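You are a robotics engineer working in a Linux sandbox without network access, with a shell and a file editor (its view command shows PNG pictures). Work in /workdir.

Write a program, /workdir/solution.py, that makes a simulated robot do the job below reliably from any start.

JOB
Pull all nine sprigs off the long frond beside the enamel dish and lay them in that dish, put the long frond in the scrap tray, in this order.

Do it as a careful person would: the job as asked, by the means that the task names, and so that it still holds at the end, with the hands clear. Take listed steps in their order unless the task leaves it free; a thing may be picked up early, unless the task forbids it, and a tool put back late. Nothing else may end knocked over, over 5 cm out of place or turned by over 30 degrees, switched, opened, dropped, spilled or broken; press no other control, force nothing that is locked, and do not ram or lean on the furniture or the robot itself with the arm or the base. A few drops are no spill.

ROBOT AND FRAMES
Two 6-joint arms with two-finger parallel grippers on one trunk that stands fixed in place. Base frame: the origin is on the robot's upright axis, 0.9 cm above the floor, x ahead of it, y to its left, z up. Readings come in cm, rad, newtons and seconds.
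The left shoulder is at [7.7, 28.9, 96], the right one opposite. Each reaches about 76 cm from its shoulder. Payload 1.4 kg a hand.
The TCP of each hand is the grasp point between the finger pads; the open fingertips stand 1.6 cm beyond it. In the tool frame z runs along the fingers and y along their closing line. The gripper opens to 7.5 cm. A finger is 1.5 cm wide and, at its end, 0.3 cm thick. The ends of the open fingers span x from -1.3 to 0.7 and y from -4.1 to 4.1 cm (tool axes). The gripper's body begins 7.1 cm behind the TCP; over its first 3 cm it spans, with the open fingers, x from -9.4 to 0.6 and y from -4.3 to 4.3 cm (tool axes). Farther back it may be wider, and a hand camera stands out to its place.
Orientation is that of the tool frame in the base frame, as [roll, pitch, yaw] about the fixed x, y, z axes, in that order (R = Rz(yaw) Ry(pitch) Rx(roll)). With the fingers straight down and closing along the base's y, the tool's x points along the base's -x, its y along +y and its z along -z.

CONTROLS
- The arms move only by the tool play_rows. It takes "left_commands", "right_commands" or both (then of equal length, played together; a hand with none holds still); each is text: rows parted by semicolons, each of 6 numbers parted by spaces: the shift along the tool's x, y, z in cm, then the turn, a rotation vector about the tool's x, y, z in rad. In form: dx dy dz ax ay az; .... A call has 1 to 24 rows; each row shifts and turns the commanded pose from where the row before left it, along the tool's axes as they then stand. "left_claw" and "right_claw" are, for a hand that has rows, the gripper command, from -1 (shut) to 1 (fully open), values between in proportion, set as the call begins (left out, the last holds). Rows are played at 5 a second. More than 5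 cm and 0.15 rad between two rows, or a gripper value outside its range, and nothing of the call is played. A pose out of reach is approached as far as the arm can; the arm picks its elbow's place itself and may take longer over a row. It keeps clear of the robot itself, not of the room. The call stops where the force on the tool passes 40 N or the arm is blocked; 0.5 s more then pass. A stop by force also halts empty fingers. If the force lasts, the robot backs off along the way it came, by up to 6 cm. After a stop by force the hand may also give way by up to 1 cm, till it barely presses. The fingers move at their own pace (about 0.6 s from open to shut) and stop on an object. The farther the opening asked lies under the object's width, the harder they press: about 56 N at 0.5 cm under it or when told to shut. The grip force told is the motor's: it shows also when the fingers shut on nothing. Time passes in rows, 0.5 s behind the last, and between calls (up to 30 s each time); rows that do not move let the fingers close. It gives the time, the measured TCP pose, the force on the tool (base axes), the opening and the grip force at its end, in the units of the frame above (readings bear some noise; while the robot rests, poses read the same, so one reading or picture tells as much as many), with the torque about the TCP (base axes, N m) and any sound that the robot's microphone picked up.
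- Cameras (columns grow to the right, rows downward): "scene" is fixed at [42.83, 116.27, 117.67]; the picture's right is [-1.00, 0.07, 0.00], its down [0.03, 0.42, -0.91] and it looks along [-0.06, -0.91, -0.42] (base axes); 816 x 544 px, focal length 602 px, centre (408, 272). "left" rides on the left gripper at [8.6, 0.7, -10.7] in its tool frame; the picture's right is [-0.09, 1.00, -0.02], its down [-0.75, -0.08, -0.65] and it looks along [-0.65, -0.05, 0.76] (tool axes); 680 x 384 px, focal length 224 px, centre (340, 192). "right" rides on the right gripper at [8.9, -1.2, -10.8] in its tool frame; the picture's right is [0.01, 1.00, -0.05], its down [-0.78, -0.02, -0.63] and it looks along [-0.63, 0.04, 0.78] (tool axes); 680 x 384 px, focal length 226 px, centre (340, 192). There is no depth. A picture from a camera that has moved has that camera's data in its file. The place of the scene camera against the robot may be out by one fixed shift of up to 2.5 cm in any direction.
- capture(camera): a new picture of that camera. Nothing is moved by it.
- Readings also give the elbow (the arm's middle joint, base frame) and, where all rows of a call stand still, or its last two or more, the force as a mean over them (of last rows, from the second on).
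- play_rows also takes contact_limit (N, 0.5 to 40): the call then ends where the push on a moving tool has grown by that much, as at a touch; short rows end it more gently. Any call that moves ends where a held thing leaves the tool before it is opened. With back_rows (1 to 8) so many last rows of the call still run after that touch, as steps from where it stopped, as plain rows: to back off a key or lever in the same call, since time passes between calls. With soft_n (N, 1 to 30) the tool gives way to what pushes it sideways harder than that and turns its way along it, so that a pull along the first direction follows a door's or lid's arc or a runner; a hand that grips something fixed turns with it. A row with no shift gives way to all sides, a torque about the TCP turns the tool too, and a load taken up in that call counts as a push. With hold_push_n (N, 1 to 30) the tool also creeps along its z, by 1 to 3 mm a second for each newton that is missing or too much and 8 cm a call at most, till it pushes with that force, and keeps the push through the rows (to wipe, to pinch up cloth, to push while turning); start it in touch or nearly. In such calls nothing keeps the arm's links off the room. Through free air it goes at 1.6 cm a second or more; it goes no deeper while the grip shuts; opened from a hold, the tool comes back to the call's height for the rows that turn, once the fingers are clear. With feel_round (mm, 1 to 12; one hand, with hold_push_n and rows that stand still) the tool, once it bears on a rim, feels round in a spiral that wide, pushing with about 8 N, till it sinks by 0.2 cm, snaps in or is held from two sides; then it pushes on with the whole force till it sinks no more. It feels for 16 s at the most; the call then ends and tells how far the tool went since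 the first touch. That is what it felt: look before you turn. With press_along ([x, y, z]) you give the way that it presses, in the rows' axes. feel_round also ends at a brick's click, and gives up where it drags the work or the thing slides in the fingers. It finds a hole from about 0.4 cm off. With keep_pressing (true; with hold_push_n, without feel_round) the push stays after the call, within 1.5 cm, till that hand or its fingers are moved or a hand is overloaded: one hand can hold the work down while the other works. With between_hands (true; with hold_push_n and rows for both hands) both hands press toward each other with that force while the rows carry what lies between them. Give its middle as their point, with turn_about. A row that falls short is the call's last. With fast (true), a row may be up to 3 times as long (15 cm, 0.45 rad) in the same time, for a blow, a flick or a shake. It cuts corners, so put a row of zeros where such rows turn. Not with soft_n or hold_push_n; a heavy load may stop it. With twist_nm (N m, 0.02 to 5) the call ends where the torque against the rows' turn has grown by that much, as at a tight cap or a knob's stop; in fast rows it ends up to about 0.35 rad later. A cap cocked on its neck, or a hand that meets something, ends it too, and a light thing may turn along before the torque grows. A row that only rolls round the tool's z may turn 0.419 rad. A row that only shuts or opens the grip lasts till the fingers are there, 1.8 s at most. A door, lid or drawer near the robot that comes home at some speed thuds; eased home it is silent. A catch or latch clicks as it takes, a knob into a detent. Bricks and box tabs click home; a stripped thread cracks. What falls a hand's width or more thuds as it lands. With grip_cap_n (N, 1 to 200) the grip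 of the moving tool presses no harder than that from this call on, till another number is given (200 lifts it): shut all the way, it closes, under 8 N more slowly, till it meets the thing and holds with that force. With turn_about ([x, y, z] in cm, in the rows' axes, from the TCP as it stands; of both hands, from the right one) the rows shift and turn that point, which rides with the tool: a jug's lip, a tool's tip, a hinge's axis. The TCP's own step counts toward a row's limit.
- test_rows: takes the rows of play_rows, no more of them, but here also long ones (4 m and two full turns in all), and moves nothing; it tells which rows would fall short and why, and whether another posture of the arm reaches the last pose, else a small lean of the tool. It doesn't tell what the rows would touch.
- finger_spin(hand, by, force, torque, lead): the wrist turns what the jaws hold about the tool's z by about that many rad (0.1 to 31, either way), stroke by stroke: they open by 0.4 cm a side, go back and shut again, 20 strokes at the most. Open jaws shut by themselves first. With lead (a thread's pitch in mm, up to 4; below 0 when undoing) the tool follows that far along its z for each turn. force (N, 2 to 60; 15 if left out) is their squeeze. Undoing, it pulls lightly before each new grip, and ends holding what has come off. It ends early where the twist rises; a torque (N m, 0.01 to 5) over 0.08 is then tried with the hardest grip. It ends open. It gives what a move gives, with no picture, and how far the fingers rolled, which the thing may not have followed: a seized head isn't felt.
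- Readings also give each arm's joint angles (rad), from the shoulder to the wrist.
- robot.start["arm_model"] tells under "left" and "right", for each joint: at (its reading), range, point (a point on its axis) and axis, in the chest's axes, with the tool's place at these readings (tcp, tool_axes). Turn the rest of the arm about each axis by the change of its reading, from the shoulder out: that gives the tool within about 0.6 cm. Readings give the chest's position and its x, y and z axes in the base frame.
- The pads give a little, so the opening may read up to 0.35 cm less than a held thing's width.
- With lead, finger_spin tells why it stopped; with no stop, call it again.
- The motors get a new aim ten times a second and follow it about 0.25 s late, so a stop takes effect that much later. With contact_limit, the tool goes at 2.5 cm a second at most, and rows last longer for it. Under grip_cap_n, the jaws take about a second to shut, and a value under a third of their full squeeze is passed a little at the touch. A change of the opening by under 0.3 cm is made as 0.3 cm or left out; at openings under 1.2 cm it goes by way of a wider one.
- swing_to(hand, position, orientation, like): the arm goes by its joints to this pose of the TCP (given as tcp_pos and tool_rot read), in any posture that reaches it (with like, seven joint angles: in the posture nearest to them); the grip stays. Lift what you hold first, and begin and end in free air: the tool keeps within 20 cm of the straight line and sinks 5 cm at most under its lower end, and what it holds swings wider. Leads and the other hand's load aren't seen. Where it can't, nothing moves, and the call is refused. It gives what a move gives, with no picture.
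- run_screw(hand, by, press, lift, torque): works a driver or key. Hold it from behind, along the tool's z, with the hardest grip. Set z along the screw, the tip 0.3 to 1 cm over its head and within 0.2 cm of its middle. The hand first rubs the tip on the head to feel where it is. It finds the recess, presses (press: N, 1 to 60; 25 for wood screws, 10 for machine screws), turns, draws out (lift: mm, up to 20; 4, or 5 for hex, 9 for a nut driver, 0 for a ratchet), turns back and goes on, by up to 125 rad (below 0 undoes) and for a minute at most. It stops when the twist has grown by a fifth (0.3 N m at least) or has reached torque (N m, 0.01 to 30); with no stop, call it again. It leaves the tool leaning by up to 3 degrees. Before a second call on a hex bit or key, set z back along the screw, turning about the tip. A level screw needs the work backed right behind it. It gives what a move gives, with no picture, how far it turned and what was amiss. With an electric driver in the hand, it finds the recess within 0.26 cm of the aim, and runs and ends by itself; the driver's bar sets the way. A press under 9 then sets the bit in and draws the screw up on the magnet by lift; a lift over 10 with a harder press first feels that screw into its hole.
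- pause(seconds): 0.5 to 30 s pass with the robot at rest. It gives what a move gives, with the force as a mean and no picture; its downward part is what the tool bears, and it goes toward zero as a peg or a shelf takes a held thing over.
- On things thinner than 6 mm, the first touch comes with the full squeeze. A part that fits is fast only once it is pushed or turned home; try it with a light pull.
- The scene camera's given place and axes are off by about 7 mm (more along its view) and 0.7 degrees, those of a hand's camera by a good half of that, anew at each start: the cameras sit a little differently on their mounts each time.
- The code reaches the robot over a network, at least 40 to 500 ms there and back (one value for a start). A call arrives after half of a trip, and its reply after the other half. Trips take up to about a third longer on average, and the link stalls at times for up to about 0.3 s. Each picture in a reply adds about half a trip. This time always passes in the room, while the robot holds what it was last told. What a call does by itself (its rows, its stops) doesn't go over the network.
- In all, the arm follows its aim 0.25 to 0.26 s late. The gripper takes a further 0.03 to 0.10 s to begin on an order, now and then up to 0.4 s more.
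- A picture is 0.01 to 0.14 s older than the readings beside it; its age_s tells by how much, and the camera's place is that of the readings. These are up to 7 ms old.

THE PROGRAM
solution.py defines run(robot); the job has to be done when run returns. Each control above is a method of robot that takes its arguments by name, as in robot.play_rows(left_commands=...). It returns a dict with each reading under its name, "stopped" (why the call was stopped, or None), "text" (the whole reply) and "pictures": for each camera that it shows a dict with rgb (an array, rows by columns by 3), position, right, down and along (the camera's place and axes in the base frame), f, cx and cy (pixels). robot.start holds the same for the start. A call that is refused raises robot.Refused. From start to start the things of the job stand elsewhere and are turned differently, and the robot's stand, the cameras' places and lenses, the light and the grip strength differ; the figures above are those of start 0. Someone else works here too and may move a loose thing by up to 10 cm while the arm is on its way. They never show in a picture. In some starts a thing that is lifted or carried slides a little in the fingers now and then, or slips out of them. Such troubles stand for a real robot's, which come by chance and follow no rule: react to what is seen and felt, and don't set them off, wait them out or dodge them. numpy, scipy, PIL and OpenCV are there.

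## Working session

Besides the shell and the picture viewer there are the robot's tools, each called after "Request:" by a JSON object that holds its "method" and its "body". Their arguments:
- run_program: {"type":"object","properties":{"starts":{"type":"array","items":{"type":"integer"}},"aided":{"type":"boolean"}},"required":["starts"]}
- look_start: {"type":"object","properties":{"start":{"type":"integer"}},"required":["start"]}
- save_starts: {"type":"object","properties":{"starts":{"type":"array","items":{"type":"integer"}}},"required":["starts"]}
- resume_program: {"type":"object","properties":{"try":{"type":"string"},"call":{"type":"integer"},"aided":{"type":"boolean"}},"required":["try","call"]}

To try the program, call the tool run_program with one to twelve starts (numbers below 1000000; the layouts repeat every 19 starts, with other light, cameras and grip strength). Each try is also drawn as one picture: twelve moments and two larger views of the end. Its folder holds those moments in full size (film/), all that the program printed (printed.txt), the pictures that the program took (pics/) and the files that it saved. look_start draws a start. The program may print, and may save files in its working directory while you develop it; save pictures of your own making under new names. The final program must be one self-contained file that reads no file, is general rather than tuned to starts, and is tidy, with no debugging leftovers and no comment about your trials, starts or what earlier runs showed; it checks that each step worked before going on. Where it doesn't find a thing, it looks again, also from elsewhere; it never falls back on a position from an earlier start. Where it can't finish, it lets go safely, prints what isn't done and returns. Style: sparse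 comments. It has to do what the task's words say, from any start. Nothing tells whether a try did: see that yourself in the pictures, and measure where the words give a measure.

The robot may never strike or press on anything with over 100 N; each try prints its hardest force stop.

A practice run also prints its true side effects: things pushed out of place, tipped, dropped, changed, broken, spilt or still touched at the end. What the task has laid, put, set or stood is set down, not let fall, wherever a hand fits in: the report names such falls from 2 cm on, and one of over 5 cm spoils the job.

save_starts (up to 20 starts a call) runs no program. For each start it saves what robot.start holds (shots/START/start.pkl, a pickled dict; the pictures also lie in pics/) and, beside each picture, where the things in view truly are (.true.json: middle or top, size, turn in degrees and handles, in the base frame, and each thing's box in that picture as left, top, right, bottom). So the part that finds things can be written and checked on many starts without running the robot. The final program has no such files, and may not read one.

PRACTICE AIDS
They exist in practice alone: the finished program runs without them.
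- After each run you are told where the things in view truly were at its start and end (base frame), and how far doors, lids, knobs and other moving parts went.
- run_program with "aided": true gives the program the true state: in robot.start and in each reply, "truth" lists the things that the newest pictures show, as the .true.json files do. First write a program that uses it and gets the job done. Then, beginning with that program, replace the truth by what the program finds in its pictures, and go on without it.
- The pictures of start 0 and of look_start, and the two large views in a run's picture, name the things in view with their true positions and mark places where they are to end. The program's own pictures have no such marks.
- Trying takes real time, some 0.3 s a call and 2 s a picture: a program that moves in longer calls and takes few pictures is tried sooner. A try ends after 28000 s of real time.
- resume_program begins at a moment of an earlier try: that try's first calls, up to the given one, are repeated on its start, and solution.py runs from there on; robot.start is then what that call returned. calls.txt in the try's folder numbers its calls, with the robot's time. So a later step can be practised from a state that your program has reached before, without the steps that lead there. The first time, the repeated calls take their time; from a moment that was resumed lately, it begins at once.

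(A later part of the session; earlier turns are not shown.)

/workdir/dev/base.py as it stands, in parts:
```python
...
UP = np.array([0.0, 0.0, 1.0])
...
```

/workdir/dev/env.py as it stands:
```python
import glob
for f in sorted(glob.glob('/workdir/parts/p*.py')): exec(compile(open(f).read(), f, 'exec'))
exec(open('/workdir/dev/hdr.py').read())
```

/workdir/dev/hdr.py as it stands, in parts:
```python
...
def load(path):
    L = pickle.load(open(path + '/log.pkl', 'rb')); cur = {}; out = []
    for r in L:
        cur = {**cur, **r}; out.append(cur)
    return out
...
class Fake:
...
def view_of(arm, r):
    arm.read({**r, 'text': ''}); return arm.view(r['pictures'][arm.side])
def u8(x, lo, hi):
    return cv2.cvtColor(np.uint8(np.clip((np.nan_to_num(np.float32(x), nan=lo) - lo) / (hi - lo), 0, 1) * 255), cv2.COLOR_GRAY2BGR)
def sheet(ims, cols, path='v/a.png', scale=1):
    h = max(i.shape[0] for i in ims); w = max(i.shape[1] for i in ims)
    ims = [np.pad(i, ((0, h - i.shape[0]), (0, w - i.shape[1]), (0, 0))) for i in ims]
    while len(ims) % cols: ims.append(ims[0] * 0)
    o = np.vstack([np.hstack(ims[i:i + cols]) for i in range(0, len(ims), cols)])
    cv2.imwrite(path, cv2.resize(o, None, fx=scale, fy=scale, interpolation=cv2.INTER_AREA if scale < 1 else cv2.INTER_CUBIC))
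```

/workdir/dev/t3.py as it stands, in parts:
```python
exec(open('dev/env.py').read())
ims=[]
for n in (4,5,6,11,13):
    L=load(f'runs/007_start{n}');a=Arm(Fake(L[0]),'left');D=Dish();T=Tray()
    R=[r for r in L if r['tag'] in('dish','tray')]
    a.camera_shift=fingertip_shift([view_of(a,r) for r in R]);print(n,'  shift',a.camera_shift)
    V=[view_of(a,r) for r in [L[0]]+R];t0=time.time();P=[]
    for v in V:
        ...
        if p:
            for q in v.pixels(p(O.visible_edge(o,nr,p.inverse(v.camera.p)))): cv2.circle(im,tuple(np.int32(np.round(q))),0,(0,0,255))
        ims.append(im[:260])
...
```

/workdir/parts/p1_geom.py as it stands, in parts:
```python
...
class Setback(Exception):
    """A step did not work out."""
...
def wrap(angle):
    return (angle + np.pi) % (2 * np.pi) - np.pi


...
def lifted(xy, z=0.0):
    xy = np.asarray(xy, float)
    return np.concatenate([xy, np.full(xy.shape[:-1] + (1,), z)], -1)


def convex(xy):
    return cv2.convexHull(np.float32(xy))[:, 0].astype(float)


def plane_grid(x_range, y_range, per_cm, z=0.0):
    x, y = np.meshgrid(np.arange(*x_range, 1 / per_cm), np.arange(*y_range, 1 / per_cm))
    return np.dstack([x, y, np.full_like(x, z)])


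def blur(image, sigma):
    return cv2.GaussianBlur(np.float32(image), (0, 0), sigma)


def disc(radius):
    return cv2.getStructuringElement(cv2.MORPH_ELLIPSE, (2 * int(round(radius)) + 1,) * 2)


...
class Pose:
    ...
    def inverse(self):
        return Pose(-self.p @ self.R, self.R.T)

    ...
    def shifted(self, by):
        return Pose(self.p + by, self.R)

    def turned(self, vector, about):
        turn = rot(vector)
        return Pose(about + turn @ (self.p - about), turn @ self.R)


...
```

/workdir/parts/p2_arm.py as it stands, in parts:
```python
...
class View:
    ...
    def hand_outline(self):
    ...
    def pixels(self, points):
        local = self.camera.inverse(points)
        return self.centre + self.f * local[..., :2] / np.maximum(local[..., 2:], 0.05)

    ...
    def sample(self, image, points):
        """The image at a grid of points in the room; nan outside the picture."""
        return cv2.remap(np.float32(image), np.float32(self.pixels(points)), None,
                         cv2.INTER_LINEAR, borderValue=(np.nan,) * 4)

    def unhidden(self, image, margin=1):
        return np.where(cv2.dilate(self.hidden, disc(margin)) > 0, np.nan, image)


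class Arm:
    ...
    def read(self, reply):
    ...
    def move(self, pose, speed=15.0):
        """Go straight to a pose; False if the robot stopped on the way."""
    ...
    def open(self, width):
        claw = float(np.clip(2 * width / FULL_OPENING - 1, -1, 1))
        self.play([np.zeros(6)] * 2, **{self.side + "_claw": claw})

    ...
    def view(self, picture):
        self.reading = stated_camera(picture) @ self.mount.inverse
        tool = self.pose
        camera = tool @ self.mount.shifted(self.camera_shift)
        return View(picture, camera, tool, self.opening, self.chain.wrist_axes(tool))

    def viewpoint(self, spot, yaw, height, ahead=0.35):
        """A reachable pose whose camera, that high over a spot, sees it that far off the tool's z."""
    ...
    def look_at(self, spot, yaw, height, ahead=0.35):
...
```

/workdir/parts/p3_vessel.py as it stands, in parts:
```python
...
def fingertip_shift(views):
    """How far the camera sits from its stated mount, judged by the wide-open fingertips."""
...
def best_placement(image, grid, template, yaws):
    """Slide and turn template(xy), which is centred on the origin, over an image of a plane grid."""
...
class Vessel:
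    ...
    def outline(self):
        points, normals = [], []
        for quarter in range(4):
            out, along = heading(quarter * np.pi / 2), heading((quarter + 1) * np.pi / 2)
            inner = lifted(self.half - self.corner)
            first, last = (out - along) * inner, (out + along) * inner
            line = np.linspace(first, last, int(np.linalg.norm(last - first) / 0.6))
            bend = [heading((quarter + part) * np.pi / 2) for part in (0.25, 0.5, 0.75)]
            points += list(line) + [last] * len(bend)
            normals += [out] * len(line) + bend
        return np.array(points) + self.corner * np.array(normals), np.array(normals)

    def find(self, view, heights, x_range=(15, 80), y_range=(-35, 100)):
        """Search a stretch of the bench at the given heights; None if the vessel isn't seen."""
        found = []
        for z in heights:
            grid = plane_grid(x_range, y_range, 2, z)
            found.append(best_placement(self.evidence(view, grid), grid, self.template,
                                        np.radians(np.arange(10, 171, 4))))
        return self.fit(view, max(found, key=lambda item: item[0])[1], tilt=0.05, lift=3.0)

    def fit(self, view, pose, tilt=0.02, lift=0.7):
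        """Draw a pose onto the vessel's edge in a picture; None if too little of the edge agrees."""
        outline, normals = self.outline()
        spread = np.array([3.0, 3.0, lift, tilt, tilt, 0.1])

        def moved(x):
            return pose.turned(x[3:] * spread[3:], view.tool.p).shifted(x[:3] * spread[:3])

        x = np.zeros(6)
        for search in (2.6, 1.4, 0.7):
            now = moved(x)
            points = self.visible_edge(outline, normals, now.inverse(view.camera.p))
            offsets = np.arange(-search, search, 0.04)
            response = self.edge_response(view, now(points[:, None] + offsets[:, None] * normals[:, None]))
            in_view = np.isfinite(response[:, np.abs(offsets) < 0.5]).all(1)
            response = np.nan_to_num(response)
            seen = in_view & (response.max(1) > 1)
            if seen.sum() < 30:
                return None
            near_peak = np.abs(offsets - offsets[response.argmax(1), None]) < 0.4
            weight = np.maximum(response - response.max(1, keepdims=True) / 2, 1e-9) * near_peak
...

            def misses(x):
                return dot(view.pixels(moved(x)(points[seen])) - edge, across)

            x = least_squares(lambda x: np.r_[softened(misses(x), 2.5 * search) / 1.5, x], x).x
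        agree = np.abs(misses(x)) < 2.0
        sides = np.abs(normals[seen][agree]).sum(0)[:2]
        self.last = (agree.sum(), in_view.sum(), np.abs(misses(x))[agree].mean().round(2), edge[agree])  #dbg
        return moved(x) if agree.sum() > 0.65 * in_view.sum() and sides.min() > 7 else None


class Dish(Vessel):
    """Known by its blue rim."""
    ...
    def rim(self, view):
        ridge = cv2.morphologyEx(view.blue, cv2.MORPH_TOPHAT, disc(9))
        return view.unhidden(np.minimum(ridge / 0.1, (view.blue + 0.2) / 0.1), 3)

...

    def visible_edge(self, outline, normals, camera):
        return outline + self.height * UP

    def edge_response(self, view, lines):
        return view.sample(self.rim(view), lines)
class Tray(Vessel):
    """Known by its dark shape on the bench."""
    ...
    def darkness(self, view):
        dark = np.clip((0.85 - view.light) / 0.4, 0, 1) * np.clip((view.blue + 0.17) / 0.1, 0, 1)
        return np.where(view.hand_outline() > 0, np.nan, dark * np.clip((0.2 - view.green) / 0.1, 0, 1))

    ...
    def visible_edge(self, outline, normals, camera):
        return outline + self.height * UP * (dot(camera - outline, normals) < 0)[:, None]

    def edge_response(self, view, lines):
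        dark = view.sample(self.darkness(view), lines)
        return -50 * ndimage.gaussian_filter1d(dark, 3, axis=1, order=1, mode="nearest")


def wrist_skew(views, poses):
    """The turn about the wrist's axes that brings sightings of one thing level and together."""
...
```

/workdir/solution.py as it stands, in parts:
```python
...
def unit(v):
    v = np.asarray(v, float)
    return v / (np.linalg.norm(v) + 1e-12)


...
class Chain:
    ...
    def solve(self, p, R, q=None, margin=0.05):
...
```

View /workdir/v/a.png

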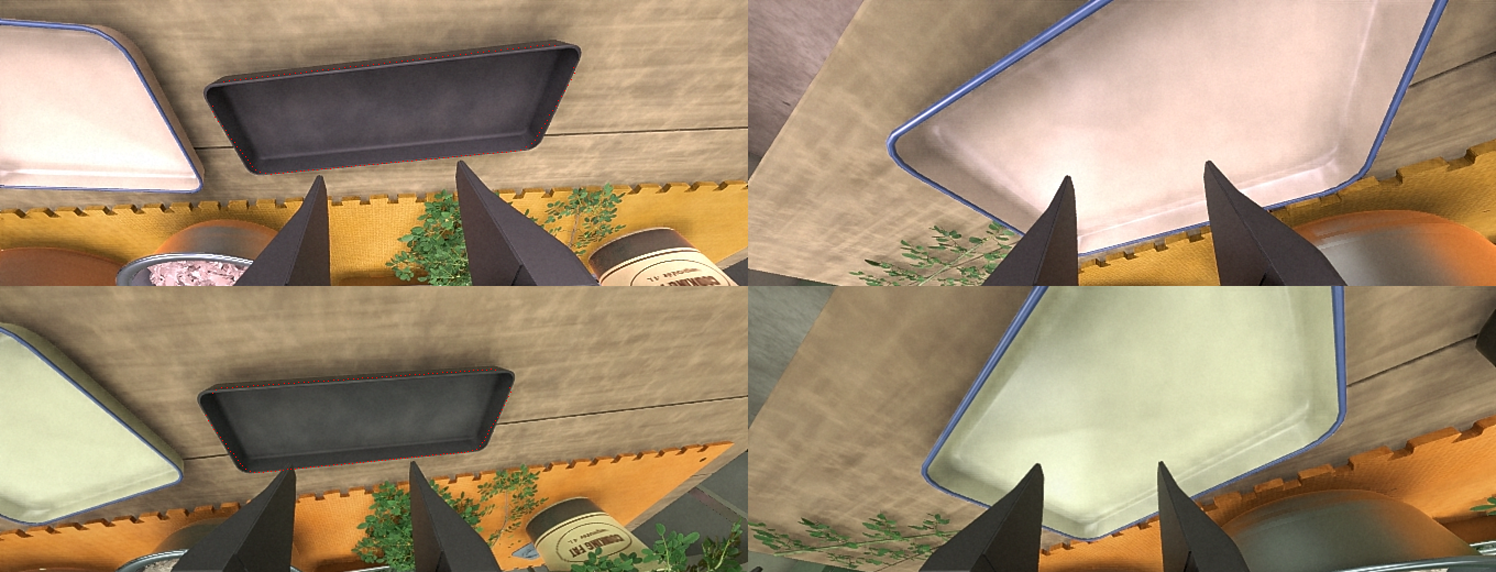

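```bash
cd /workdir && python3 - <<'E'
s=open('parts/p3_vessel.py').read()
s=s.replace("""        dark = view.sample(self.darkness(view), lines)
        return -50 * ndimage.gaussian_filter1d(dark, 3, axis=1, order=1, mode="nearest")
""","""        light = view.sample(np.where(view.hand_outline() > 0, np.nan, np.clip(view.light, 0.1, 1.0)), lines)
        return 60 * ndimage.gaussian_filter1d(light, 3, axis=1, order=1, mode="nearest")
""")
open('parts/p3_vessel.py','w').write(s)
E
cat > dev/t4.py <<'E'
exec(open('dev/env.py').read())
ims=[]
for n in (4,5,6):
    L=load(f'runs/007_start{n}');a=Arm(Fake(L[0]),'left');D=Dish();T=Tray()
    R=[r for r in L if r['tag'] in('dish','tray')]
    a.camera_shift=fingertip_shift([view_of(a,r) for r in R])
    v=view_of(a,R[0])
    q=D.find(v,(71,73,75,77,79));print(D.last[:3])
    im=u8(D.rim(v),0,3)
    for e in D.last[3]: cv2.circle(im,tuple(np.int32(np.round(e))),1,(0,0,255))
    ims.append(im[:260]);ims.append(u8(view_of(a,R[-1]).light,-.5,1.5)[:260])
sheet(ims,2,scale=1)
E
python3 dev/t4.py
```

```text
(np.int64(75), np.int64(127), np.float64(0.28))
(np.int64(72), np.int64(113), np.float64(0.26))
(np.int64(75), np.int64(124), np.float64(0.22))
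```

View /workdir/v/a.png

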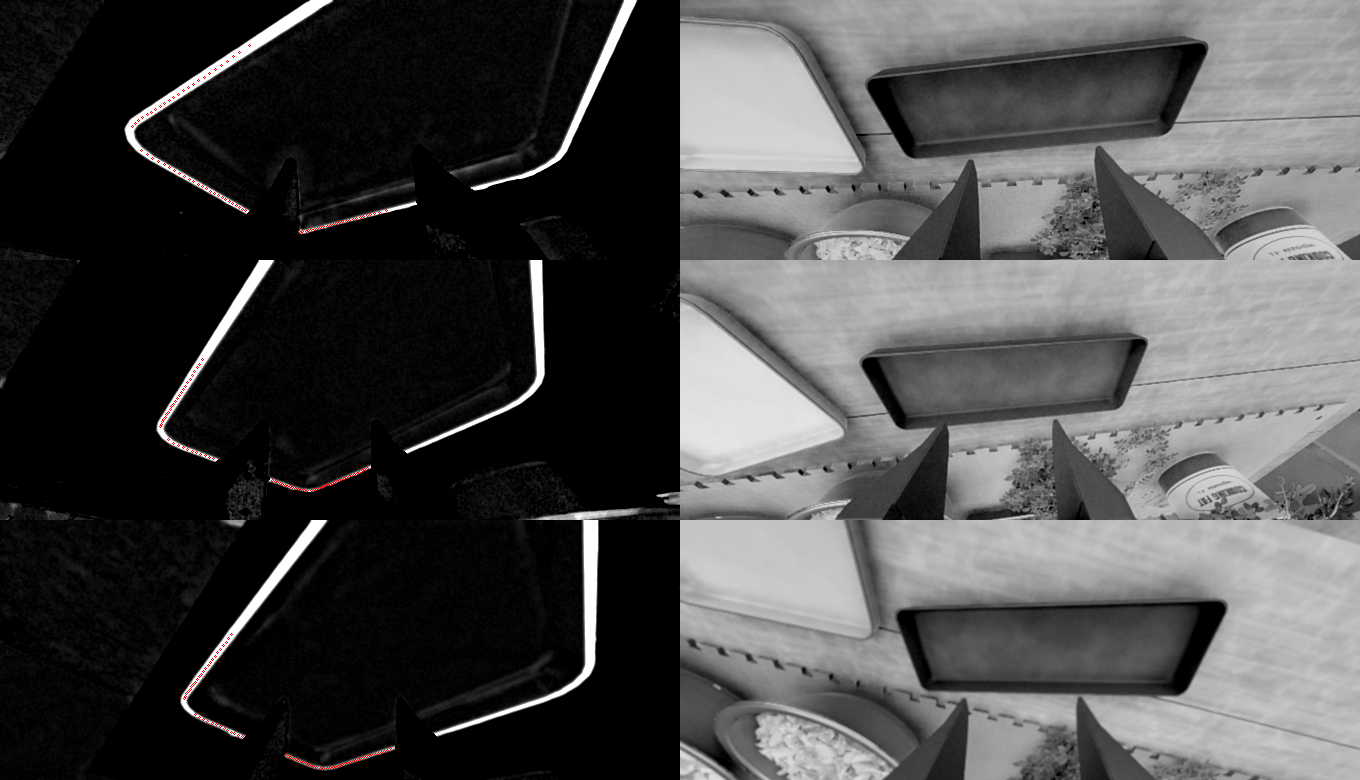

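```bash
cd /workdir && python3 - <<'E'
s=open('parts/p3_vessel.py').read()
s=s.replace("""        light = view.sample(np.where(view.hand_outline() > 0, np.nan, np.clip(view.light, 0.1, 1.0)), lines)
        return 60 * ndimage.gaussian_filter1d(light, 3, axis=1, order=1, mode="nearest")
""","""        dark = view.sample(self.darkness(view), lines)
        return -50 * ndimage.gaussian_filter1d(dark, 3, axis=1, order=1, mode="nearest")
""")
s=s.replace("""    def visible_edge(self, outline, normals, camera):
        return outline + self.height * UP * (dot(camera - outline, normals) < 0)[:, None]

""","").replace("""    def visible_edge(self, outline, normals, camera):
        return outline + self.height * UP

""","")
s=s.replace("""            points = self.visible_edge(outline, normals, now.inverse(view.camera.p))
""","").replace("outline, normals = self.outline()","points, normals = self.outline()")
s=s.replace("return np.array(points) + self.corner * np.array(normals), np.array(normals)","return np.array(points) + self.corner * np.array(normals) + self.height * UP, np.array(normals)")
s=s.replace("""        return self.fit(view, max(found, key=lambda item: item[0])[1], tilt=0.05, lift=3.0)
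""","""        fits = (self.fit(view, pose, tilt=0.05, lift=3.0) for _, pose in sorted(found, key=lambda item: -item[0]))
        return next((pose for pose in fits if pose), None)
""")
s=s.replace("agree.sum() > 0.65 * in_view.sum()","agree.sum() > 0.72 * in_view.sum()")
open('parts/p3_vessel.py','w').write(s)
s=open('dev/t3.py').read()
s=s.replace("O.visible_edge(o,nr,p.inverse(v.camera.p))","o").replace("[L[0]]+R]","[L[0]]+R[:-1]]")
open('dev/t3.py','w').write(s)
E
python3 dev/t3.py
```

```text
4   shift [ 0.3  -0.44  0.19]
    [53.72  1.42 76.05] 81.5 [-2.74  1.57] 80 90 0.08
    [53.44  2.02 75.36] 82.3 [-3.25  0.85] 89 92 0.2
    [53.33  1.87 75.41] 82.0 [-3.32  0.89] 90 93 0.17
    [56.33 -3.54 72.86] 79.8 [-2.01  2.25] 46 63 0.1
    [53.35  1.77 75.33] 81.5 [-3.14  0.86] 71 71 0.21
    [53.49  2.1  75.34] 82.0 [-3.27  0.82] 83 86 0.18
   skew [ 2.96 -0.75  1.02] misses 15.04
  dish err [ 0.45 -2.    0.15] -1.5 t 3.2
  tray err [ 0.07  0.48 -0.22] -2.0 [-0.29 -0.76] 133 133 0.27 [38.0, 12.0, 3.5]
5   shift [-0.41  0.29  0.08]
    [48.13 15.   75.23] 102.0 [0.97 2.33] 113 120 0.13
    [49.07 15.83 76.  ] 101.2 [-0.07  2.24] 92 92 0.18
    [49.03 15.71 76.03] 101.1 [-0.1   2.13] 92 92 0.2
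    [48.94 15.81 75.98] 101.5 [-0.19  2.22] 76 76 0.09
    [48.79 15.73 75.84] 101.6 [-0.18  2.1 ] 78 78 0.13
    [49.15 15.89 75.92] 101.6 [-0.45  2.17] 96 96 0.12
   skew [0.82 2.21 0.07] misses 1.32
  dish err [-0.08 -0.3   0.11] 0.8 t 3.8
  tray err [ 0.01  1.07 -0.11] 1.0 [-0.17 -0.73] 131 131 0.31 [38.0, 12.0, 3.5]
6   shift [0.15 0.29 0.47]
    [36.85 17.75 74.49] 99.6 [-4.4   0.38] 133 133 0.14
    [35.85 18.   74.81] 100.5 [-4.04  0.18] 97 101 0.18
    [35.79 17.92 74.86] 100.3 [-4.04  0.02] 97 101 0.21
    [35.64 18.23 74.69] 100.0 [-3.31  0.07] 74 74 0.22
    [35.55 18.   74.69] 99.7 [-2.98  0.52] 77 77 0.24
    [36.1  18.13 74.79] 100.3 [-4.52 -0.32] 100 102 0.2
   skew [ 3.62 -1.63  0.92] misses 1.33
  dish err [-0.01 -0.71  0.4 ] -1.1 t 3.6
  tray err [-0.57  1.55 -0.31] -0.8 [ 1.14 -1.15] 135 135 0.23 [38.0, 12.0, 3.5]
11   shift [0.01 0.24 0.5 ]
    [51.85 29.61 75.4 ] 93.3 [-1.1  -0.51] 114 119 0.13
    [51.66 29.59 75.16] 93.5 [-1.1  -0.32] 100 102 0.19
    [51.65 29.41 75.2 ] 93.2 [-1.13 -0.41] 99 101 0.2
    [51.43 29.5  75.11] 93.0 [-0.31 -0.34] 71 71 0.1
    [51.79 29.65 75.17] 93.4 [-1.55 -0.98] 110 111 0.23
   skew [ 1.01 -0.6   0.48] misses 0.81
  dish err [ 0.09 -0.18  0.09] -0.3 t 2.8
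  tray err [-0.05  0.36 -0.03] 0.3 [ 0.07 -0.83] 144 144 0.31 [38.0, 12.0, 3.5]
13   shift [ 0.07  0.49 -0.22]
    [41.93 12.4  75.13] 93.5 [-0.88  1.96] 113 122 0.1
    [41.97 13.62 75.23] 93.3 [-1.89  0.95] 92 96 0.17
    [42.   13.64 75.33] 93.2 [-2.01  0.92] 89 94 0.18
    [42.16 13.25 75.25] 93.4 [-2.39  2.23] 76 76 0.12
    [41.73 12.92 75.08] 93.4 [-1.33  2.61] 83 83 0.14
    [41.55 13.89 75.11] 93.7 [-0.88  0.82] 96 97 0.11
   skew [ 1.96  1.3  -4.28] misses 1.47
  dish err [-0.01 -0.71  0.17] -0.2 t 3.3
  tray err [-0.21  1.26 -0.11] 0.1 [-0.17 -0.59] 133 133 0.27 [38.0, 12.0, 3.5]
```

```bash
cd /workdir && df -h . | tail -1 && head -5 runs/007_start4/calls.txt | cut -c1-200 && python3 - <<'E'
s=open('parts/p3_vessel.py').read()
s=s.replace("agree.sum() > 0.72 * in_view.sum()","agree.sum() > 0.78 * in_view.sum()")
open('parts/p3_vessel.py','w').write(s)
E
cat > parts/p4_frond.py <<'E'
# ---------------------------------------------------------------- the frond's shape and pose

STEM_LENGTH, STEM_RADIUS, SPRIG_HEIGHT = 33.0, 0.3, 1.8
# Frond frame: from under the butt, x along the stem. Roughly where each sprig joins and has its middle.
SPRIG_ROOTS = np.outer([7.0, 7.0, 14.4, 14.4, 21.9, 21.9, 28.8, 28.8, STEM_LENGTH], [1, 0])
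SPRIG_MIDDLES = np.array([[9.5, -5], [9, 5], [17, -4.5], [16.5, 5], [24.5, -4], [25, 4],
                          [31, -4], [32, 3.5], [37, 0]])


def frond_template(xy):
    along = unit(SPRIG_MIDDLES - SPRIG_ROOTS)
    offset = xy[..., None, :] - SPRIG_MIDDLES
    distance = np.linalg.norm(offset - np.clip(dot(offset, along), -1, 1)[..., None] * along, axis=-1).min(-1)
    leafy, bare = distance < 1.9, (distance > 2.9) & (distance < 6)
    return leafy / leafy.sum() - 1.5 * bare / bare.sum()


def spot_frond(view, bench):
    """Rough pose of the whole frond on the bench, or None."""
    grid = plane_grid((15, 80), (-75, 30), 2, bench + SPRIG_HEIGHT / 2)
    score, pose = best_placement(view.sample(blur(view.leaf, 1), grid), grid, frond_template,
                                 np.radians(np.arange(0, 360, 4)))
    note("   spot", score, pose.p, np.degrees(pose.yaw))  #dbg
    return pose.shifted(-SPRIG_HEIGHT / 2 * UP) if score > 0.2 else None


def follow_features(views, grid):
    """Pixels of the same spots in several views, matched on a plane grid; nan where not seen."""
    textures, leaves, masks = [], [], []
    for view in views:
        light = view.sample(view.unhidden(view.light, 2), grid)
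        good = np.isfinite(light) & (unit(view.camera.p - grid)[..., 2] > 0.55)
        light = np.where(np.isfinite(light), light, np.nanmedian(light))
        light -= blur(light, 6)
        textures.append(np.uint8(np.clip(128 + 45 * light / np.sqrt(blur(light ** 2, 8) + 1e-3), 0, 255)))
        leaves.append(blur(np.nan_to_num(view.sample(view.leaf, grid)) * good, 3))
        masks.append(cv2.erode(np.uint8(good), disc(7)))
    flow = dict(winSize=(13, 13), maxLevel=2, flags=cv2.OPTFLOW_USE_INITIAL_FLOW)
    steps = np.array([grid[0, 1], grid[1, 0]]) - grid[0, 0]
    tracks = []
    for texture, leaf, mask in zip(textures, leaves, masks):
        spots = cv2.goodFeaturesToTrack(texture, 160, 0.05, 8, mask=mask, blockSize=7)
        if spots is None:
            continue
        spots, seen = spots[:, 0], []
        for view, other, other_leaf, other_mask in zip(views, textures, leaves, masks):
            shift = np.float32(cv2.minMaxLoc(cv2.matchTemplate(np.pad(other_leaf, 30), leaf, cv2.TM_CCORR))[3]) - 30
            there, found, error = cv2.calcOpticalFlowPyrLK(texture, other, spots, spots + shift, **flow)
            back = cv2.calcOpticalFlowPyrLK(other, texture, there, there - shift, **flow)[0]
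            good = (found[:, 0] > 0) & (error[:, 0] < 22) & (np.linalg.norm(back - spots, axis=1) < 0.5)
            good &= ndimage.map_coordinates(other_mask, there.T[::-1], order=0) > 0
            seen.append(np.where(good[:, None], view.pixels(grid[0, 0] + there @ steps), np.nan))
        tracks += [track for track in np.stack(seen, 1) if np.isfinite(track[:, 0]).sum() >= 3]
    if len(tracks) < 100:
        raise Setback("the pictures of the frond don't match")
    return np.array(tracks)


def adjust_cameras(views, stated, tracks, x):
    """Bundle adjustment that keeps the cameras near their stated poses; gives the well-fixed points."""
    seen = np.isfinite(tracks[..., 0])

    def triangulate(x):
        for view, camera, own in zip(views, stated, x[3:].reshape(-1, 6)):
            turn = 0.07 * x[:3] @ view.wrist_axes + 0.012 * own[:3]
            view.camera = camera.turned(turn, view.tool.p).shifted(0.3 * own[3:])
        rays = np.stack([view.rays(np.nan_to_num(tracks[:, i])) for i, view in enumerate(views)], 1)
        across = (np.eye(3) - rays[..., None] * rays[..., None, :]) * seen[..., None, None]
        centres = np.einsum("tvij,vj->ti", across, [view.camera.p for view in views])
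        points = np.linalg.solve(across.sum(1), centres[..., None])[..., 0]
        return points, np.nan_to_num(np.stack([view.pixels(points) for view in views], 1) - tracks)

    def misses(x, tolerance):
        errors = triangulate(x)[1]
        errors = errors / np.sqrt(1 + (errors ** 2).sum((1, 2), keepdims=True) / tolerance ** 2)
        return np.r_[errors[seen].ravel() / 0.4, x]

    for tolerance in (15, 4, 1.1):
        x = least_squares(misses, x, args=(tolerance,), max_nfev=6).x
    points, errors = triangulate(x)
    return x, points[np.abs(errors).max((1, 2)) < 0.6]


def consensus(views, images, grid):
    """What most views see at the points of a grid, and how much they disagree."""
    samples = np.array([view.sample(image, grid) for view, image in zip(views, images)])
    steepness = np.float32([unit(view.camera.p - grid)[..., 2] for view in views])
    weights = trust = steepness ** 4 * np.isfinite(samples[..., 0]) + 1e-6
    samples = np.nan_to_num(samples)
    for _ in range(3):
        mean = (samples * trust[..., None]).sum(0) / trust.sum(0)[..., None]
        apart = ((samples - mean) ** 2).sum(-1)
        trust = weights / (apart + 0.02)
    return mean, (weights * apart / (apart + 0.04)).sum(0) / weights.sum(0)


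class Frond:
    """The leaves of each sprig as points in the frond's frame, learnt from views of it on the bench."""

    def __init__(self, views, rough):
        stated = [view.camera for view in views]
        x = np.zeros(3 + 6 * len(views))
        for _ in range(2):
            tracks = follow_features(views, rough(plane_grid((-5, 45), (-13, 13), 10, 0.5)))
            x, points = adjust_cameras(views, stated, tracks, x)
        note("   BA", len(tracks), len(points), np.degrees(0.07 * x[:3]), np.abs(x[3:]).max())  #dbg
        self.skew = 0.07 * x[:3]
        bench = self.bench_plane(points, rough)
        images = [np.dstack([view.unhidden(2 * view.green, 2), view.light]) for view in views]
        whole = bench(plane_grid((-3, 43), (-11, 11), 4))
        for view, image in zip(views, images):
            image -= np.nanmedian(view.sample(image, whole)[view.sample(view.unhidden(view.leaf), whole) < 0.1], 0)
        self.pose = self.stem_line(views, images, bench)
        self.sweep(views, images)

    @staticmethod
    def bench_plane(points, rough):
        local = rough.inverse(points) - [20, 0, 0]
        slopes = np.array(list(itertools.product(np.arange(-0.06, 0.06, 0.004), repeat=2)))
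        levels = np.arange(-3, 3, 0.05)
        counts = np.array([np.histogram(local[:, 2] - local[:, :2] @ slope, levels)[0] for slope in slopes], float)
        support = 5 * ndimage.uniform_filter1d(counts, 5, axis=1) - np.cumsum(counts, 1) / 2
        best, level = np.unravel_index(support.argmax(), support.shape)
        plane = least_squares(lambda k: local[:, 2] - local[:, :2] @ k[:2] - k[2], [*slopes[best], levels[level]],
                              loss="cauchy", f_scale=0.06).x
        note("   plane", np.degrees(plane[:2]), plane[2], support.max())  #dbg
        return rough @ Pose().turned([plane[1], -plane[0], 0], np.array([20, 0, 0])).shifted(plane[2] * UP)

    @staticmethod
    def stem_line(views, images, bench):
        grid = plane_grid((-6, 30), (-3, 3), 20, STEM_RADIUS)
        colour = consensus(views, images, bench(grid))[0]
        pale_green = np.clip(colour[..., 0], 0, 0.3) * np.clip(2 + colour[..., 1] / 0.25, 0, 1)
        ridge = blur(pale_green, 2)
        ridge -= (np.roll(ridge, 10, 0) + np.roll(ridge, -10, 0)) / 2
        along, columns = grid[0, :, 0], np.arange(grid.shape[1])
        lines = np.array([np.linspace(*ends, len(along)).round().astype(int)
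                          for ends in itertools.product(range(len(grid)), repeat=2)])
        rows = lines[ridge[lines, columns].sum(1).argmax()]
        profile = ridge[rows, columns][along < 6]
        end = np.cumsum(profile - np.median(profile[-50:]) / 2).argmin()
        butt, ahead = grid[rows[end], end], grid[rows[-1], -1] - grid[rows[0], 0]
        note("   stem", butt, ridge[rows, columns].mean(), np.median(profile[-50:]))  #dbg
        return bench @ Pose.level(butt - STEM_RADIUS * UP, np.arctan2(ahead[1], ahead[0]))

    def sweep(self, views, images):
        """Give each spot of the frond the height at which the views agree best on its colour."""
        per_cm = 14
        grid = plane_grid((3, 43), (-11, 11), per_cm)
        least = np.full(grid.shape[:2], np.inf)
        green = np.zeros_like(least)
        for height in np.arange(0, 2.4, 0.12):
            colour, discord = consensus(views, images, self.pose(lifted(grid[..., :2], height)))
            discord = blur(discord, per_cm / 4) + blur(discord, 1) / 4
            better = discord < least
            least[better], green[better], grid[better, 2] = discord[better], colour[better, 0], height
        leafy = np.uint8(green > 0.5 * np.percentile(green, 95)) & (np.abs(grid[..., 1]) + grid[..., 0] // 33 > 0.45)
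        leafy = cv2.morphologyEx(leafy, cv2.MORPH_OPEN, disc(2)) > 0
        self.debug = grid, green, leafy  #dbg
        points = grid[leafy]
        along = unit(SPRIG_MIDDLES - SPRIG_ROOTS)
        offset = points[:, None, :2] - SPRIG_MIDDLES
        distance = np.linalg.norm(offset - np.clip(dot(offset, along), -2, 2)[..., None] * along, axis=-1)
        self.leaves = [points[(distance.argmin(1) == i) & (distance[:, i] < 3.5)] for i in range(len(along))]
        if min(len(leaves) for leaves in self.leaves) < 3 * per_cm ** 2:
            raise Setback("not every sprig was seen")
        self.hulls = [convex(np.vstack([leaves[:, :2], root])) for leaves, root in zip(self.leaves, SPRIG_ROOTS)]


E
cat > dev/wrap.py <<'E'

# ---- dev wrapper
import pickle, time, traceback
np.set_printoptions(linewidth=200, suppress=True, precision=2)
LOG = []; NOTES = []; TRUTH = {}; STATE = {}
def note(*a):
    t = next((r['t'] for r in LOG[::-1] if 't' in r), 0)
    NOTES.append(f"[{len(LOG) - 1} {t:.0f}s] " + " ".join(str(np.round(x, 2) if isinstance(x, (float, np.floating)) else x) for x in a))
    if STATE.get('echo'): print(NOTES[-1])
def keep(r):
    for t in r.get('truth') or []:
        TRUTH[t['name'] if t['name'] != 'leafy sprig' else tuple(t['size'][:2])] = t
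    LOG.append({k: ({c: {a: b for a, b in p.items() if a != 'rgb'} for c, p in v.items()} if k == 'pictures' else v) for k, v in r.items()})
def truth_error(pose, at=(0, 0, 0), name='long frond'):
    if name not in TRUTH: return ''
    f = TRUTH[name]; a = np.radians(f['yaw'])
    mid = {'long frond': [16.5, 0, .3], 'enamel dish': [0, 0, 1.5], 'scrap tray': [0, 0, 1.75]}[name]
    return f"ERR {pose(mid) - f['centre']} yaw {np.degrees(wrap(2 * (pose.yaw - a)) / 2):.1f} truetilt {f['tilt']}"
class Logged:
    def __init__(s, robot):
        s.robot = robot; s.start = robot.start; s.Refused = robot.Refused; keep(robot.start)
    def __getattr__(s, name):
        def call(**kw):
            r = getattr(s.robot, name)(**kw); keep({**r, 'call': (name, kw)}); return r
        return call
_run = run
def run(robot):
    t0 = time.process_time()
    try: _run(Logged(robot))
    except BaseException: note(traceback.format_exc()); print(traceback.format_exc()[-600:])
    finally:
        note('cpu', time.process_time() - t0)
        if not STATE.get('offline'):
            pickle.dump(LOG, open('log.pkl', 'wb')); open('notes.txt', 'w').write("\n".join(NOTES) + "\n")
E
cat > dev/build.py <<'E'
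import sys, glob, re
mode = sys.argv[1] if len(sys.argv) > 1 else 'dev'
src = "".join(open(f).read().rstrip('\n') + "\n\n\n" for f in sorted(glob.glob('/workdir/parts/p*.py'))).rstrip('\n') + "\n"
if mode == 'final':
    src = "".join(l for l in src.splitlines(True) if not l.rstrip().endswith('#dbg'))
else:
    for f in sys.argv[2:]: src += "\n" + open(f).read()
    src += open('/workdir/dev/wrap.py').read()
compile(src, 'solution.py', 'exec')
open('/workdir/solution.py', 'w').write(src)
print(len(src.splitlines()), 'lines')
E
cat > dev/e6.py <<'E'
def run(robot):
    L, R = Arm(robot, 'left'), Arm(robot, 'right')
    D, T = Dish(), Tray()
    first = L.view(robot.start['pictures']['left'])
    dish = D.find(first, (71, 73, 75, 77, 79))
    note('start dish', dish and truth_error(dish, name='enamel dish'), D.last[:3])
    spot = dish.p if dish else np.array([45, 15, 75.])
    pics = []
    for yaw, h in ((0, 30), (-0.7, 24), (0.5, 24)):
        pose = L.viewpoint(spot, yaw, h); L.move(pose)
        pics.append(robot.capture(camera='left')['pictures']['left'])
        dish = D.find(L.view(pics[-1]), (71, 73, 75, 77, 79)) or dish
        spot = dish.p
    L.camera_shift = fingertip_shift([L.view(p) for p in pics])
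    V = [L.view(p) for p in pics]
    P = [D.find(v, [dish.p[2]]) for v in V]
    L.skew, dish, ok = wrist_skew(V, P)
    note('dish', L.camera_shift, truth_error(dish, name='enamel dish'))
    bench = dish.p[2]
    rough = spot_frond(R.view(robot.start['pictures']['right']), bench)
    note('start frond', rough and truth_error(rough))
    spot = rough([20, 0, 0]) if rough else dish([-40, 0, 0])
    rough = spot_frond(R.look_at(spot, 0, 32), bench)
    note('frond', truth_error(rough))
    pics = []
    for turn, stations in ((0, (5, 16, 26, 36)), (-np.pi / 2, (31, 13)), (-np.pi, (35, 25, 15, 4))):
        for s in stations:
            spot = rough([s, 0, 0]); out = spot - R.chain.base; radial = np.arctan2(out[1], out[0])
            yaw = radial + np.clip(wrap(rough.yaw + turn - radial), -1.8, 1.8)
            pose = R.viewpoint(spot, yaw, 20, 0.4)
            if pose is None: note('no view', turn, s); continue
            R.move(pose); pics.append(robot.capture(camera='right')['pictures']['right'])
    R.camera_shift = fingertip_shift([R.view(p) for p in pics])
    note('shift', R.camera_shift)
    F = Frond([R.view(p) for p in pics], rough)
    note('learnt', truth_error(F.pose))
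E
python3 dev/build.py dev dev/e6.py; python3 - <<'E'
exec(open('/workdir/dev/env.py').read())
for n in range(19):
    T={}
    for f in glob.glob(f'/workdir/shots/{n}/**/*.true.json',recursive=True):
        j=json.load(open(f)); j=j['things'] if isinstance(j,dict) else j
        for t in j: T[t['name']]=t
    print(n,[(T[k]['centre'][:2],T[k]['yaw']) if k in T and 'centre' in T[k] else None for k in('long frond','enamel dish','scrap tray')])
E
```

```text
/dev/vda        252G  1.9G   80G   3% /
1 3.1 s play_rows
2 3.2 s capture
3 5.6 s play_rows
4 5.7 s capture
5 7.4 s play_rows
793 lines
0 [([57.1, -30.1], 92.0), ([49.6, 9.3], 96.0), None]
1 [([40.5, -33.0], 76.0), ([40.4, 6.1], 92.0), None]
2 [([44.0, -30.5], 98.0), ([38.2, 12.9], 91.0), None]
3 [([43.8, -29.3], 92.0), ([43.6, 11.1], 102.0), None]
4 [([56.8, -37.8], 97.0), ([53.0, 3.0], 82.0), None]
5 [([46.4, -27.0], 69.0), ([49.0, 16.4], 101.0), None]
6 [([45.5, -22.2], 111.0), ([35.3, 18.7], 100.0), None]
7 [([45.6, -23.6], 99.0), ([45.2, 17.3], 102.0), None]
8 [([51.8, -21.7], 103.0), ([45.7, 20.7], 96.0), None]
9 [([47.1, -22.9], 96.0), ([41.5, 17.0], 85.0), None]
10 [([38.1, -27.7], 86.0), ([41.2, 12.8], 95.0), None]
11 [([55.0, -13.4], 110.0), ([51.4, 29.6], 93.0), None]
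12 [([53.2, -30.8], 109.0), ([50.2, 8.8], 90.0), None]
13 [([43.0, -24.6], 62.0), ([41.7, 14.6], 98.0), None]
14 [([48.1, -22.8], 75.0), ([46.1, 15.4], 100.0), None]
15 [([45.3, -27.9], 115.0), ([39.5, 14.2], 100.0), None]
16 [([45.4, -19.2], 91.0), ([42.7, 22.9], 84.0), None]
17 [([43.2, -32.9], 108.0), ([39.5, 12.3], 93.0), None]
18 [([49.4, -31.7], 119.0), ([51.9, 10.5], 87.0), None]
```

Request:
{"method": "run_program", "body": {"starts": [0,4,11,13,18], "aided": true}}

```text
start 0: the program ran to its end; ended at 39 s after 28 calls; force stops 0; side effects: none; picture: runs/009_start0/film.png
truly, at the start (base frame, cm): enamel dish middle [49.6, 9.3, 75.6], turned 96.0 degrees; leafy sprig middle [61.7, -37.3, 75.0], turned 92.0 degrees; leafy sprig middle [52.8, -38.0, 75.0], turned 92.0 degrees; leafy sprig middle [61.0, -29.8, 75.0], turned 92.0 degrees; leafy sprig middle [52.7, -30.3, 75.0], turned 92.0 degrees; leafy sprig middle [60.4, -22.0, 75.0], turned 92.0 degrees; leafy sprig middle [53.3, -22.0, 75.0], turned 92.0 degrees; leafy sprig middle [60.1, -15.4, 75.0], turned 92.0 degrees; leafy sprig middle [53.6, -15.0, 75.0], turned 92.0 degrees; leafy sprig middle [56.2, -9.9, 75.0], turned 92.0 degrees; long frond middle [57.1, -30.1, 74.4], turned 92.0 degrees; scrap tray top [49.4, 56.3, 74.5], turned 103.0 degrees
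truly, at the end (base frame, cm): enamel dish middle [49.6, 9.3, 75.6], turned 96.0 degrees; leafy sprig middle [61.7, -37.3, 75.0], turned 92.0 degrees; leafy sprig middle [52.8, -38.0, 75.0], turned 92.0 degrees; leafy sprig middle [61.0, -29.8, 75.0], turned 92.0 degrees; leafy sprig middle [52.7, -30.3, 75.0], turned 92.0 degrees; leafy sprig middle [60.4, -22.0, 75.0], turned 92.0 degrees; leafy sprig middle [53.3, -22.0, 75.0], turned 92.0 degrees; leafy sprig middle [60.1, -15.4, 75.0], turned 92.0 degrees; leafy sprig middle [53.6, -15.0, 75.0], turned 92.0 degrees; leafy sprig middle [56.2, -9.9, 75.0], turned 92.0 degrees; long frond middle [57.1, -30.1, 74.4], turned 92.0 degrees; scrap tray top [49.4, 56.3, 74.5], turned 103.0 degrees; steel bowl middle [79.6, 25.7, 80.7], turned 81.0 degrees

start 4: the program ran to its end; ended at 38 s after 28 calls; force stops 0; side effects: none; picture: runs/009_start4/film.png
truly, at the start (base frame, cm): enamel dish middle [53.0, 3.0, 76.0], turned 82.0 degrees; leafy sprig middle [62.0, -44.7, 75.4], turned 97.0 degrees; leafy sprig middle [53.2, -46.1, 75.4], turned 97.0 degrees; leafy sprig middle [60.7, -37.2, 75.4], turned 97.0 degrees; leafy sprig middle [52.5, -38.4, 75.4], turned 97.0 degrees; leafy sprig middle [59.5, -29.5, 75.4], turned 97.0 degrees; leafy sprig middle [52.4, -30.1, 75.4], turned 97.0 degrees; leafy sprig middle [58.6, -23.0, 75.4], turned 97.0 degrees; leafy sprig middle [52.2, -23.1, 75.4], turned 97.0 degrees; leafy sprig middle [54.4, -17.8, 75.4], turned 97.0 degrees; long frond middle [56.8, -37.8, 74.8], turned 97.0 degrees; scrap tray top [55.5, 42.4, 74.9], turned 92.0 degrees
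truly, at the end (base frame, cm): enamel dish middle [53.0, 3.0, 76.0], turned 82.0 degrees; leafy sprig middle [62.0, -44.7, 75.4], turned 97.0 degrees; leafy sprig middle [53.2, -46.1, 75.4], turned 97.0 degrees; leafy sprig middle [60.7, -37.2, 75.4], turned 97.0 degrees; leafy sprig middle [52.5, -38.4, 75.4], turned 97.0 degrees; leafy sprig middle [59.5, -29.5, 75.4], turned 97.0 degrees; leafy sprig middle [52.4, -30.1, 75.4], turned 97.0 degrees; leafy sprig middle [58.6, -23.0, 75.4], turned 97.0 degrees; leafy sprig middle [52.2, -23.1, 75.4], turned 97.0 degrees; leafy sprig middle [54.4, -17.8, 75.4], turned 97.0 degrees; long frond middle [56.8, -37.8, 74.8], turned 97.0 degrees; scrap tray top [55.5, 42.4, 74.9], turned 92.0 degrees; steel bowl middle [82.8, 13.5, 81.1], turned 88.0 degrees; scrap tray middle [55.5, 42.4, 76.3], turned 92.0 degrees; large steel basin middle [89.5, -25.2, 81.9], turned 111.0 degrees

start 11: the program ran to its end; ended at 46 s after 28 calls; force stops 0; side effects: none; picture: runs/009_start11/film.png
truly, at the start (base frame, cm): enamel dish middle [51.4, 29.6, 76.5], turned 93.0 degrees; leafy sprig middle [61.7, -18.7, 75.9], turned 110.0 degrees; leafy sprig middle [53.4, -22.2, 75.9], turned 110.0 degrees; leafy sprig middle [58.6, -11.8, 75.9], turned 110.0 degrees; leafy sprig middle [51.0, -14.9, 75.9], turned 110.0 degrees; leafy sprig middle [55.6, -4.7, 75.9], turned 110.0 degrees; leafy sprig middle [48.9, -6.9, 75.9], turned 110.0 degrees; leafy sprig middle [53.3, 1.5, 75.9], turned 110.0 degrees; leafy sprig middle [47.0, -0.1, 75.9], turned 110.0 degrees; leafy sprig middle [47.9, 5.6, 75.9], turned 110.0 degrees; long frond middle [55.0, -13.4, 75.3], turned 110.0 degrees; scrap tray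 top [53.1, 65.9, 75.4], turned 92.0 degrees
truly, at the end (base frame, cm): enamel dish middle [51.4, 29.6, 76.5], turned 93.0 degrees; leafy sprig middle [61.7, -18.7, 75.9], turned 110.0 degrees; leafy sprig middle [53.4, -22.2, 75.9], turned 110.0 degrees; leafy sprig middle [58.6, -11.8, 75.9], turned 110.0 degrees; leafy sprig middle [51.0, -14.9, 75.9], turned 110.0 degrees; leafy sprig middle [55.6, -4.7, 75.9], turned 110.0 degrees; leafy sprig middle [48.9, -6.9, 75.9], turned 110.0 degrees; leafy sprig middle [53.3, 1.5, 75.9], turned 110.0 degrees; leafy sprig middle [47.0, -0.1, 75.9], turned 110.0 degrees; leafy sprig middle [47.9, 5.6, 75.9], turned 110.0 degrees; long frond middle [55.0, -13.4, 75.3], turned 110.0 degrees; scrap tray top [53.1, 65.9, 75.4], turned 92.0 degrees; steel bowl middle [82.0, 39.3, 81.6], turned 96.0 degrees; scrap tray middle [53.1, 65.9, 76.8], turned 92.0 degrees

start 13: the program ran to its end; ended at 32 s after 28 calls; force stops 0; side effects: none; picture: runs/009_start13/film.png
truly, at the start (base frame, cm): enamel dish middle [41.7, 14.6, 76.4], turned 98.0 degrees; leafy sprig middle [43.4, -33.2, 75.8], turned 62.0 degrees; leafy sprig middle [35.3, -29.3, 75.8], turned 62.0 degrees; leafy sprig middle [46.6, -26.3, 75.8], turned 62.0 degrees; leafy sprig middle [39.1, -22.7, 75.8], turned 62.0 degrees; leafy sprig middle [49.9, -19.3, 75.8], turned 62.0 degrees; leafy sprig middle [43.8, -15.8, 75.8], turned 62.0 degrees; leafy sprig middle [53.0, -13.4, 75.8], turned 62.0 degrees; leafy sprig middle [47.6, -9.9, 75.8], turned 62.0 degrees; leafy sprig middle [52.4, -6.7, 75.8], turned 62.0 degrees; long frond middle [43.0, -24.6, 75.2], turned 62.0 degrees; scrap tray top [40.2, 57.1, 75.3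], turned 82.0 degrees; steel bowl middle [69.6, 28.5, 81.4], turned 81.0 degrees
truly, at the end (base frame, cm): enamel dish middle [41.7, 14.6, 76.4], turned 98.0 degrees; leafy sprig middle [43.4, -33.2, 75.8], turned 62.0 degrees; leafy sprig middle [35.3, -29.3, 75.8], turned 62.0 degrees; leafy sprig middle [46.6, -26.3, 75.8], turned 62.0 degrees; leafy sprig middle [49.9, -19.3, 75.8], turned 62.0 degrees; leafy sprig middle [53.0, -13.4, 75.8], turned 62.0 degrees; leafy sprig middle [47.6, -9.9, 75.8], turned 62.0 degrees; leafy sprig middle [52.4, -6.7, 75.8], turned 62.0 degrees; long frond middle [43.0, -24.6, 75.2], turned 62.0 degrees; scrap tray top [40.2, 57.1, 75.3], turned 82.0 degrees; steel bowl middle [69.6, 28.5, 81.4], turned 81.0 degrees; large steel basin middle [80.9, -5.5, 82.3], turned 60.0 degrees

start 18: the program ran to its end; ended at 37 s after 28 calls; force stops 0; side effects: none; picture: runs/009_start18/film.png
truly, at the start (base frame, cm): enamel dish middle [51.9, 10.5, 76.0], turned 87.0 degrees; leafy sprig middle [56.7, -36.0, 75.4], turned 119.0 degrees; leafy sprig middle [49.1, -40.7, 75.4], turned 119.0 degrees; leafy sprig middle [52.7, -29.6, 75.4], turned 119.0 degrees; leafy sprig middle [45.6, -33.8, 75.4], turned 119.0 degrees; leafy sprig middle [48.7, -23.0, 75.4], turned 119.0 degrees; leafy sprig middle [42.4, -26.1, 75.4], turned 119.0 degrees; leafy sprig middle [45.5, -17.2, 75.4], turned 119.0 degrees; leafy sprig middle [39.5, -19.8, 75.4], turned 119.0 degrees; leafy sprig middle [39.5, -14.0, 75.4], turned 119.0 degrees; long frond middle [49.4, -31.7, 74.8], turned 119.0 degrees; scrap tray top [50.0, 46.2, 74.9], turned 88.0 degrees
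truly, at the end (base frame, cm): enamel dish middle [51.9, 10.5, 76.0], turned 87.0 degrees; leafy sprig middle [56.7, -36.0, 75.4], turned 119.0 degrees; leafy sprig middle [49.1, -40.7, 75.4], turned 119.0 degrees; leafy sprig middle [52.7, -29.6, 75.4], turned 119.0 degrees; leafy sprig middle [45.6, -33.8, 75.4], turned 119.0 degrees; leafy sprig middle [48.7, -23.0, 75.4], turned 119.0 degrees; leafy sprig middle [42.4, -26.1, 75.4], turned 119.0 degrees; leafy sprig middle [45.5, -17.2, 75.4], turned 119.0 degrees; leafy sprig middle [39.5, -19.8, 75.4], turned 119.0 degrees; leafy sprig middle [39.5, -14.0, 75.4], turned 119.0 degrees; long frond middle [49.4, -31.7, 74.8], turned 119.0 degrees; scrap tray top [50.0, 46.2, 74.9], turned 88.0 degrees; steel bowl middle [82.6, 18.8, 81.1], turned 37.0 degrees; scrap tray middle [50.0, 46.2, 76.3], turned 88.0 degrees; large steel basin middle [88.0, -22.9, 81.9], turned 67.0 degrees
```

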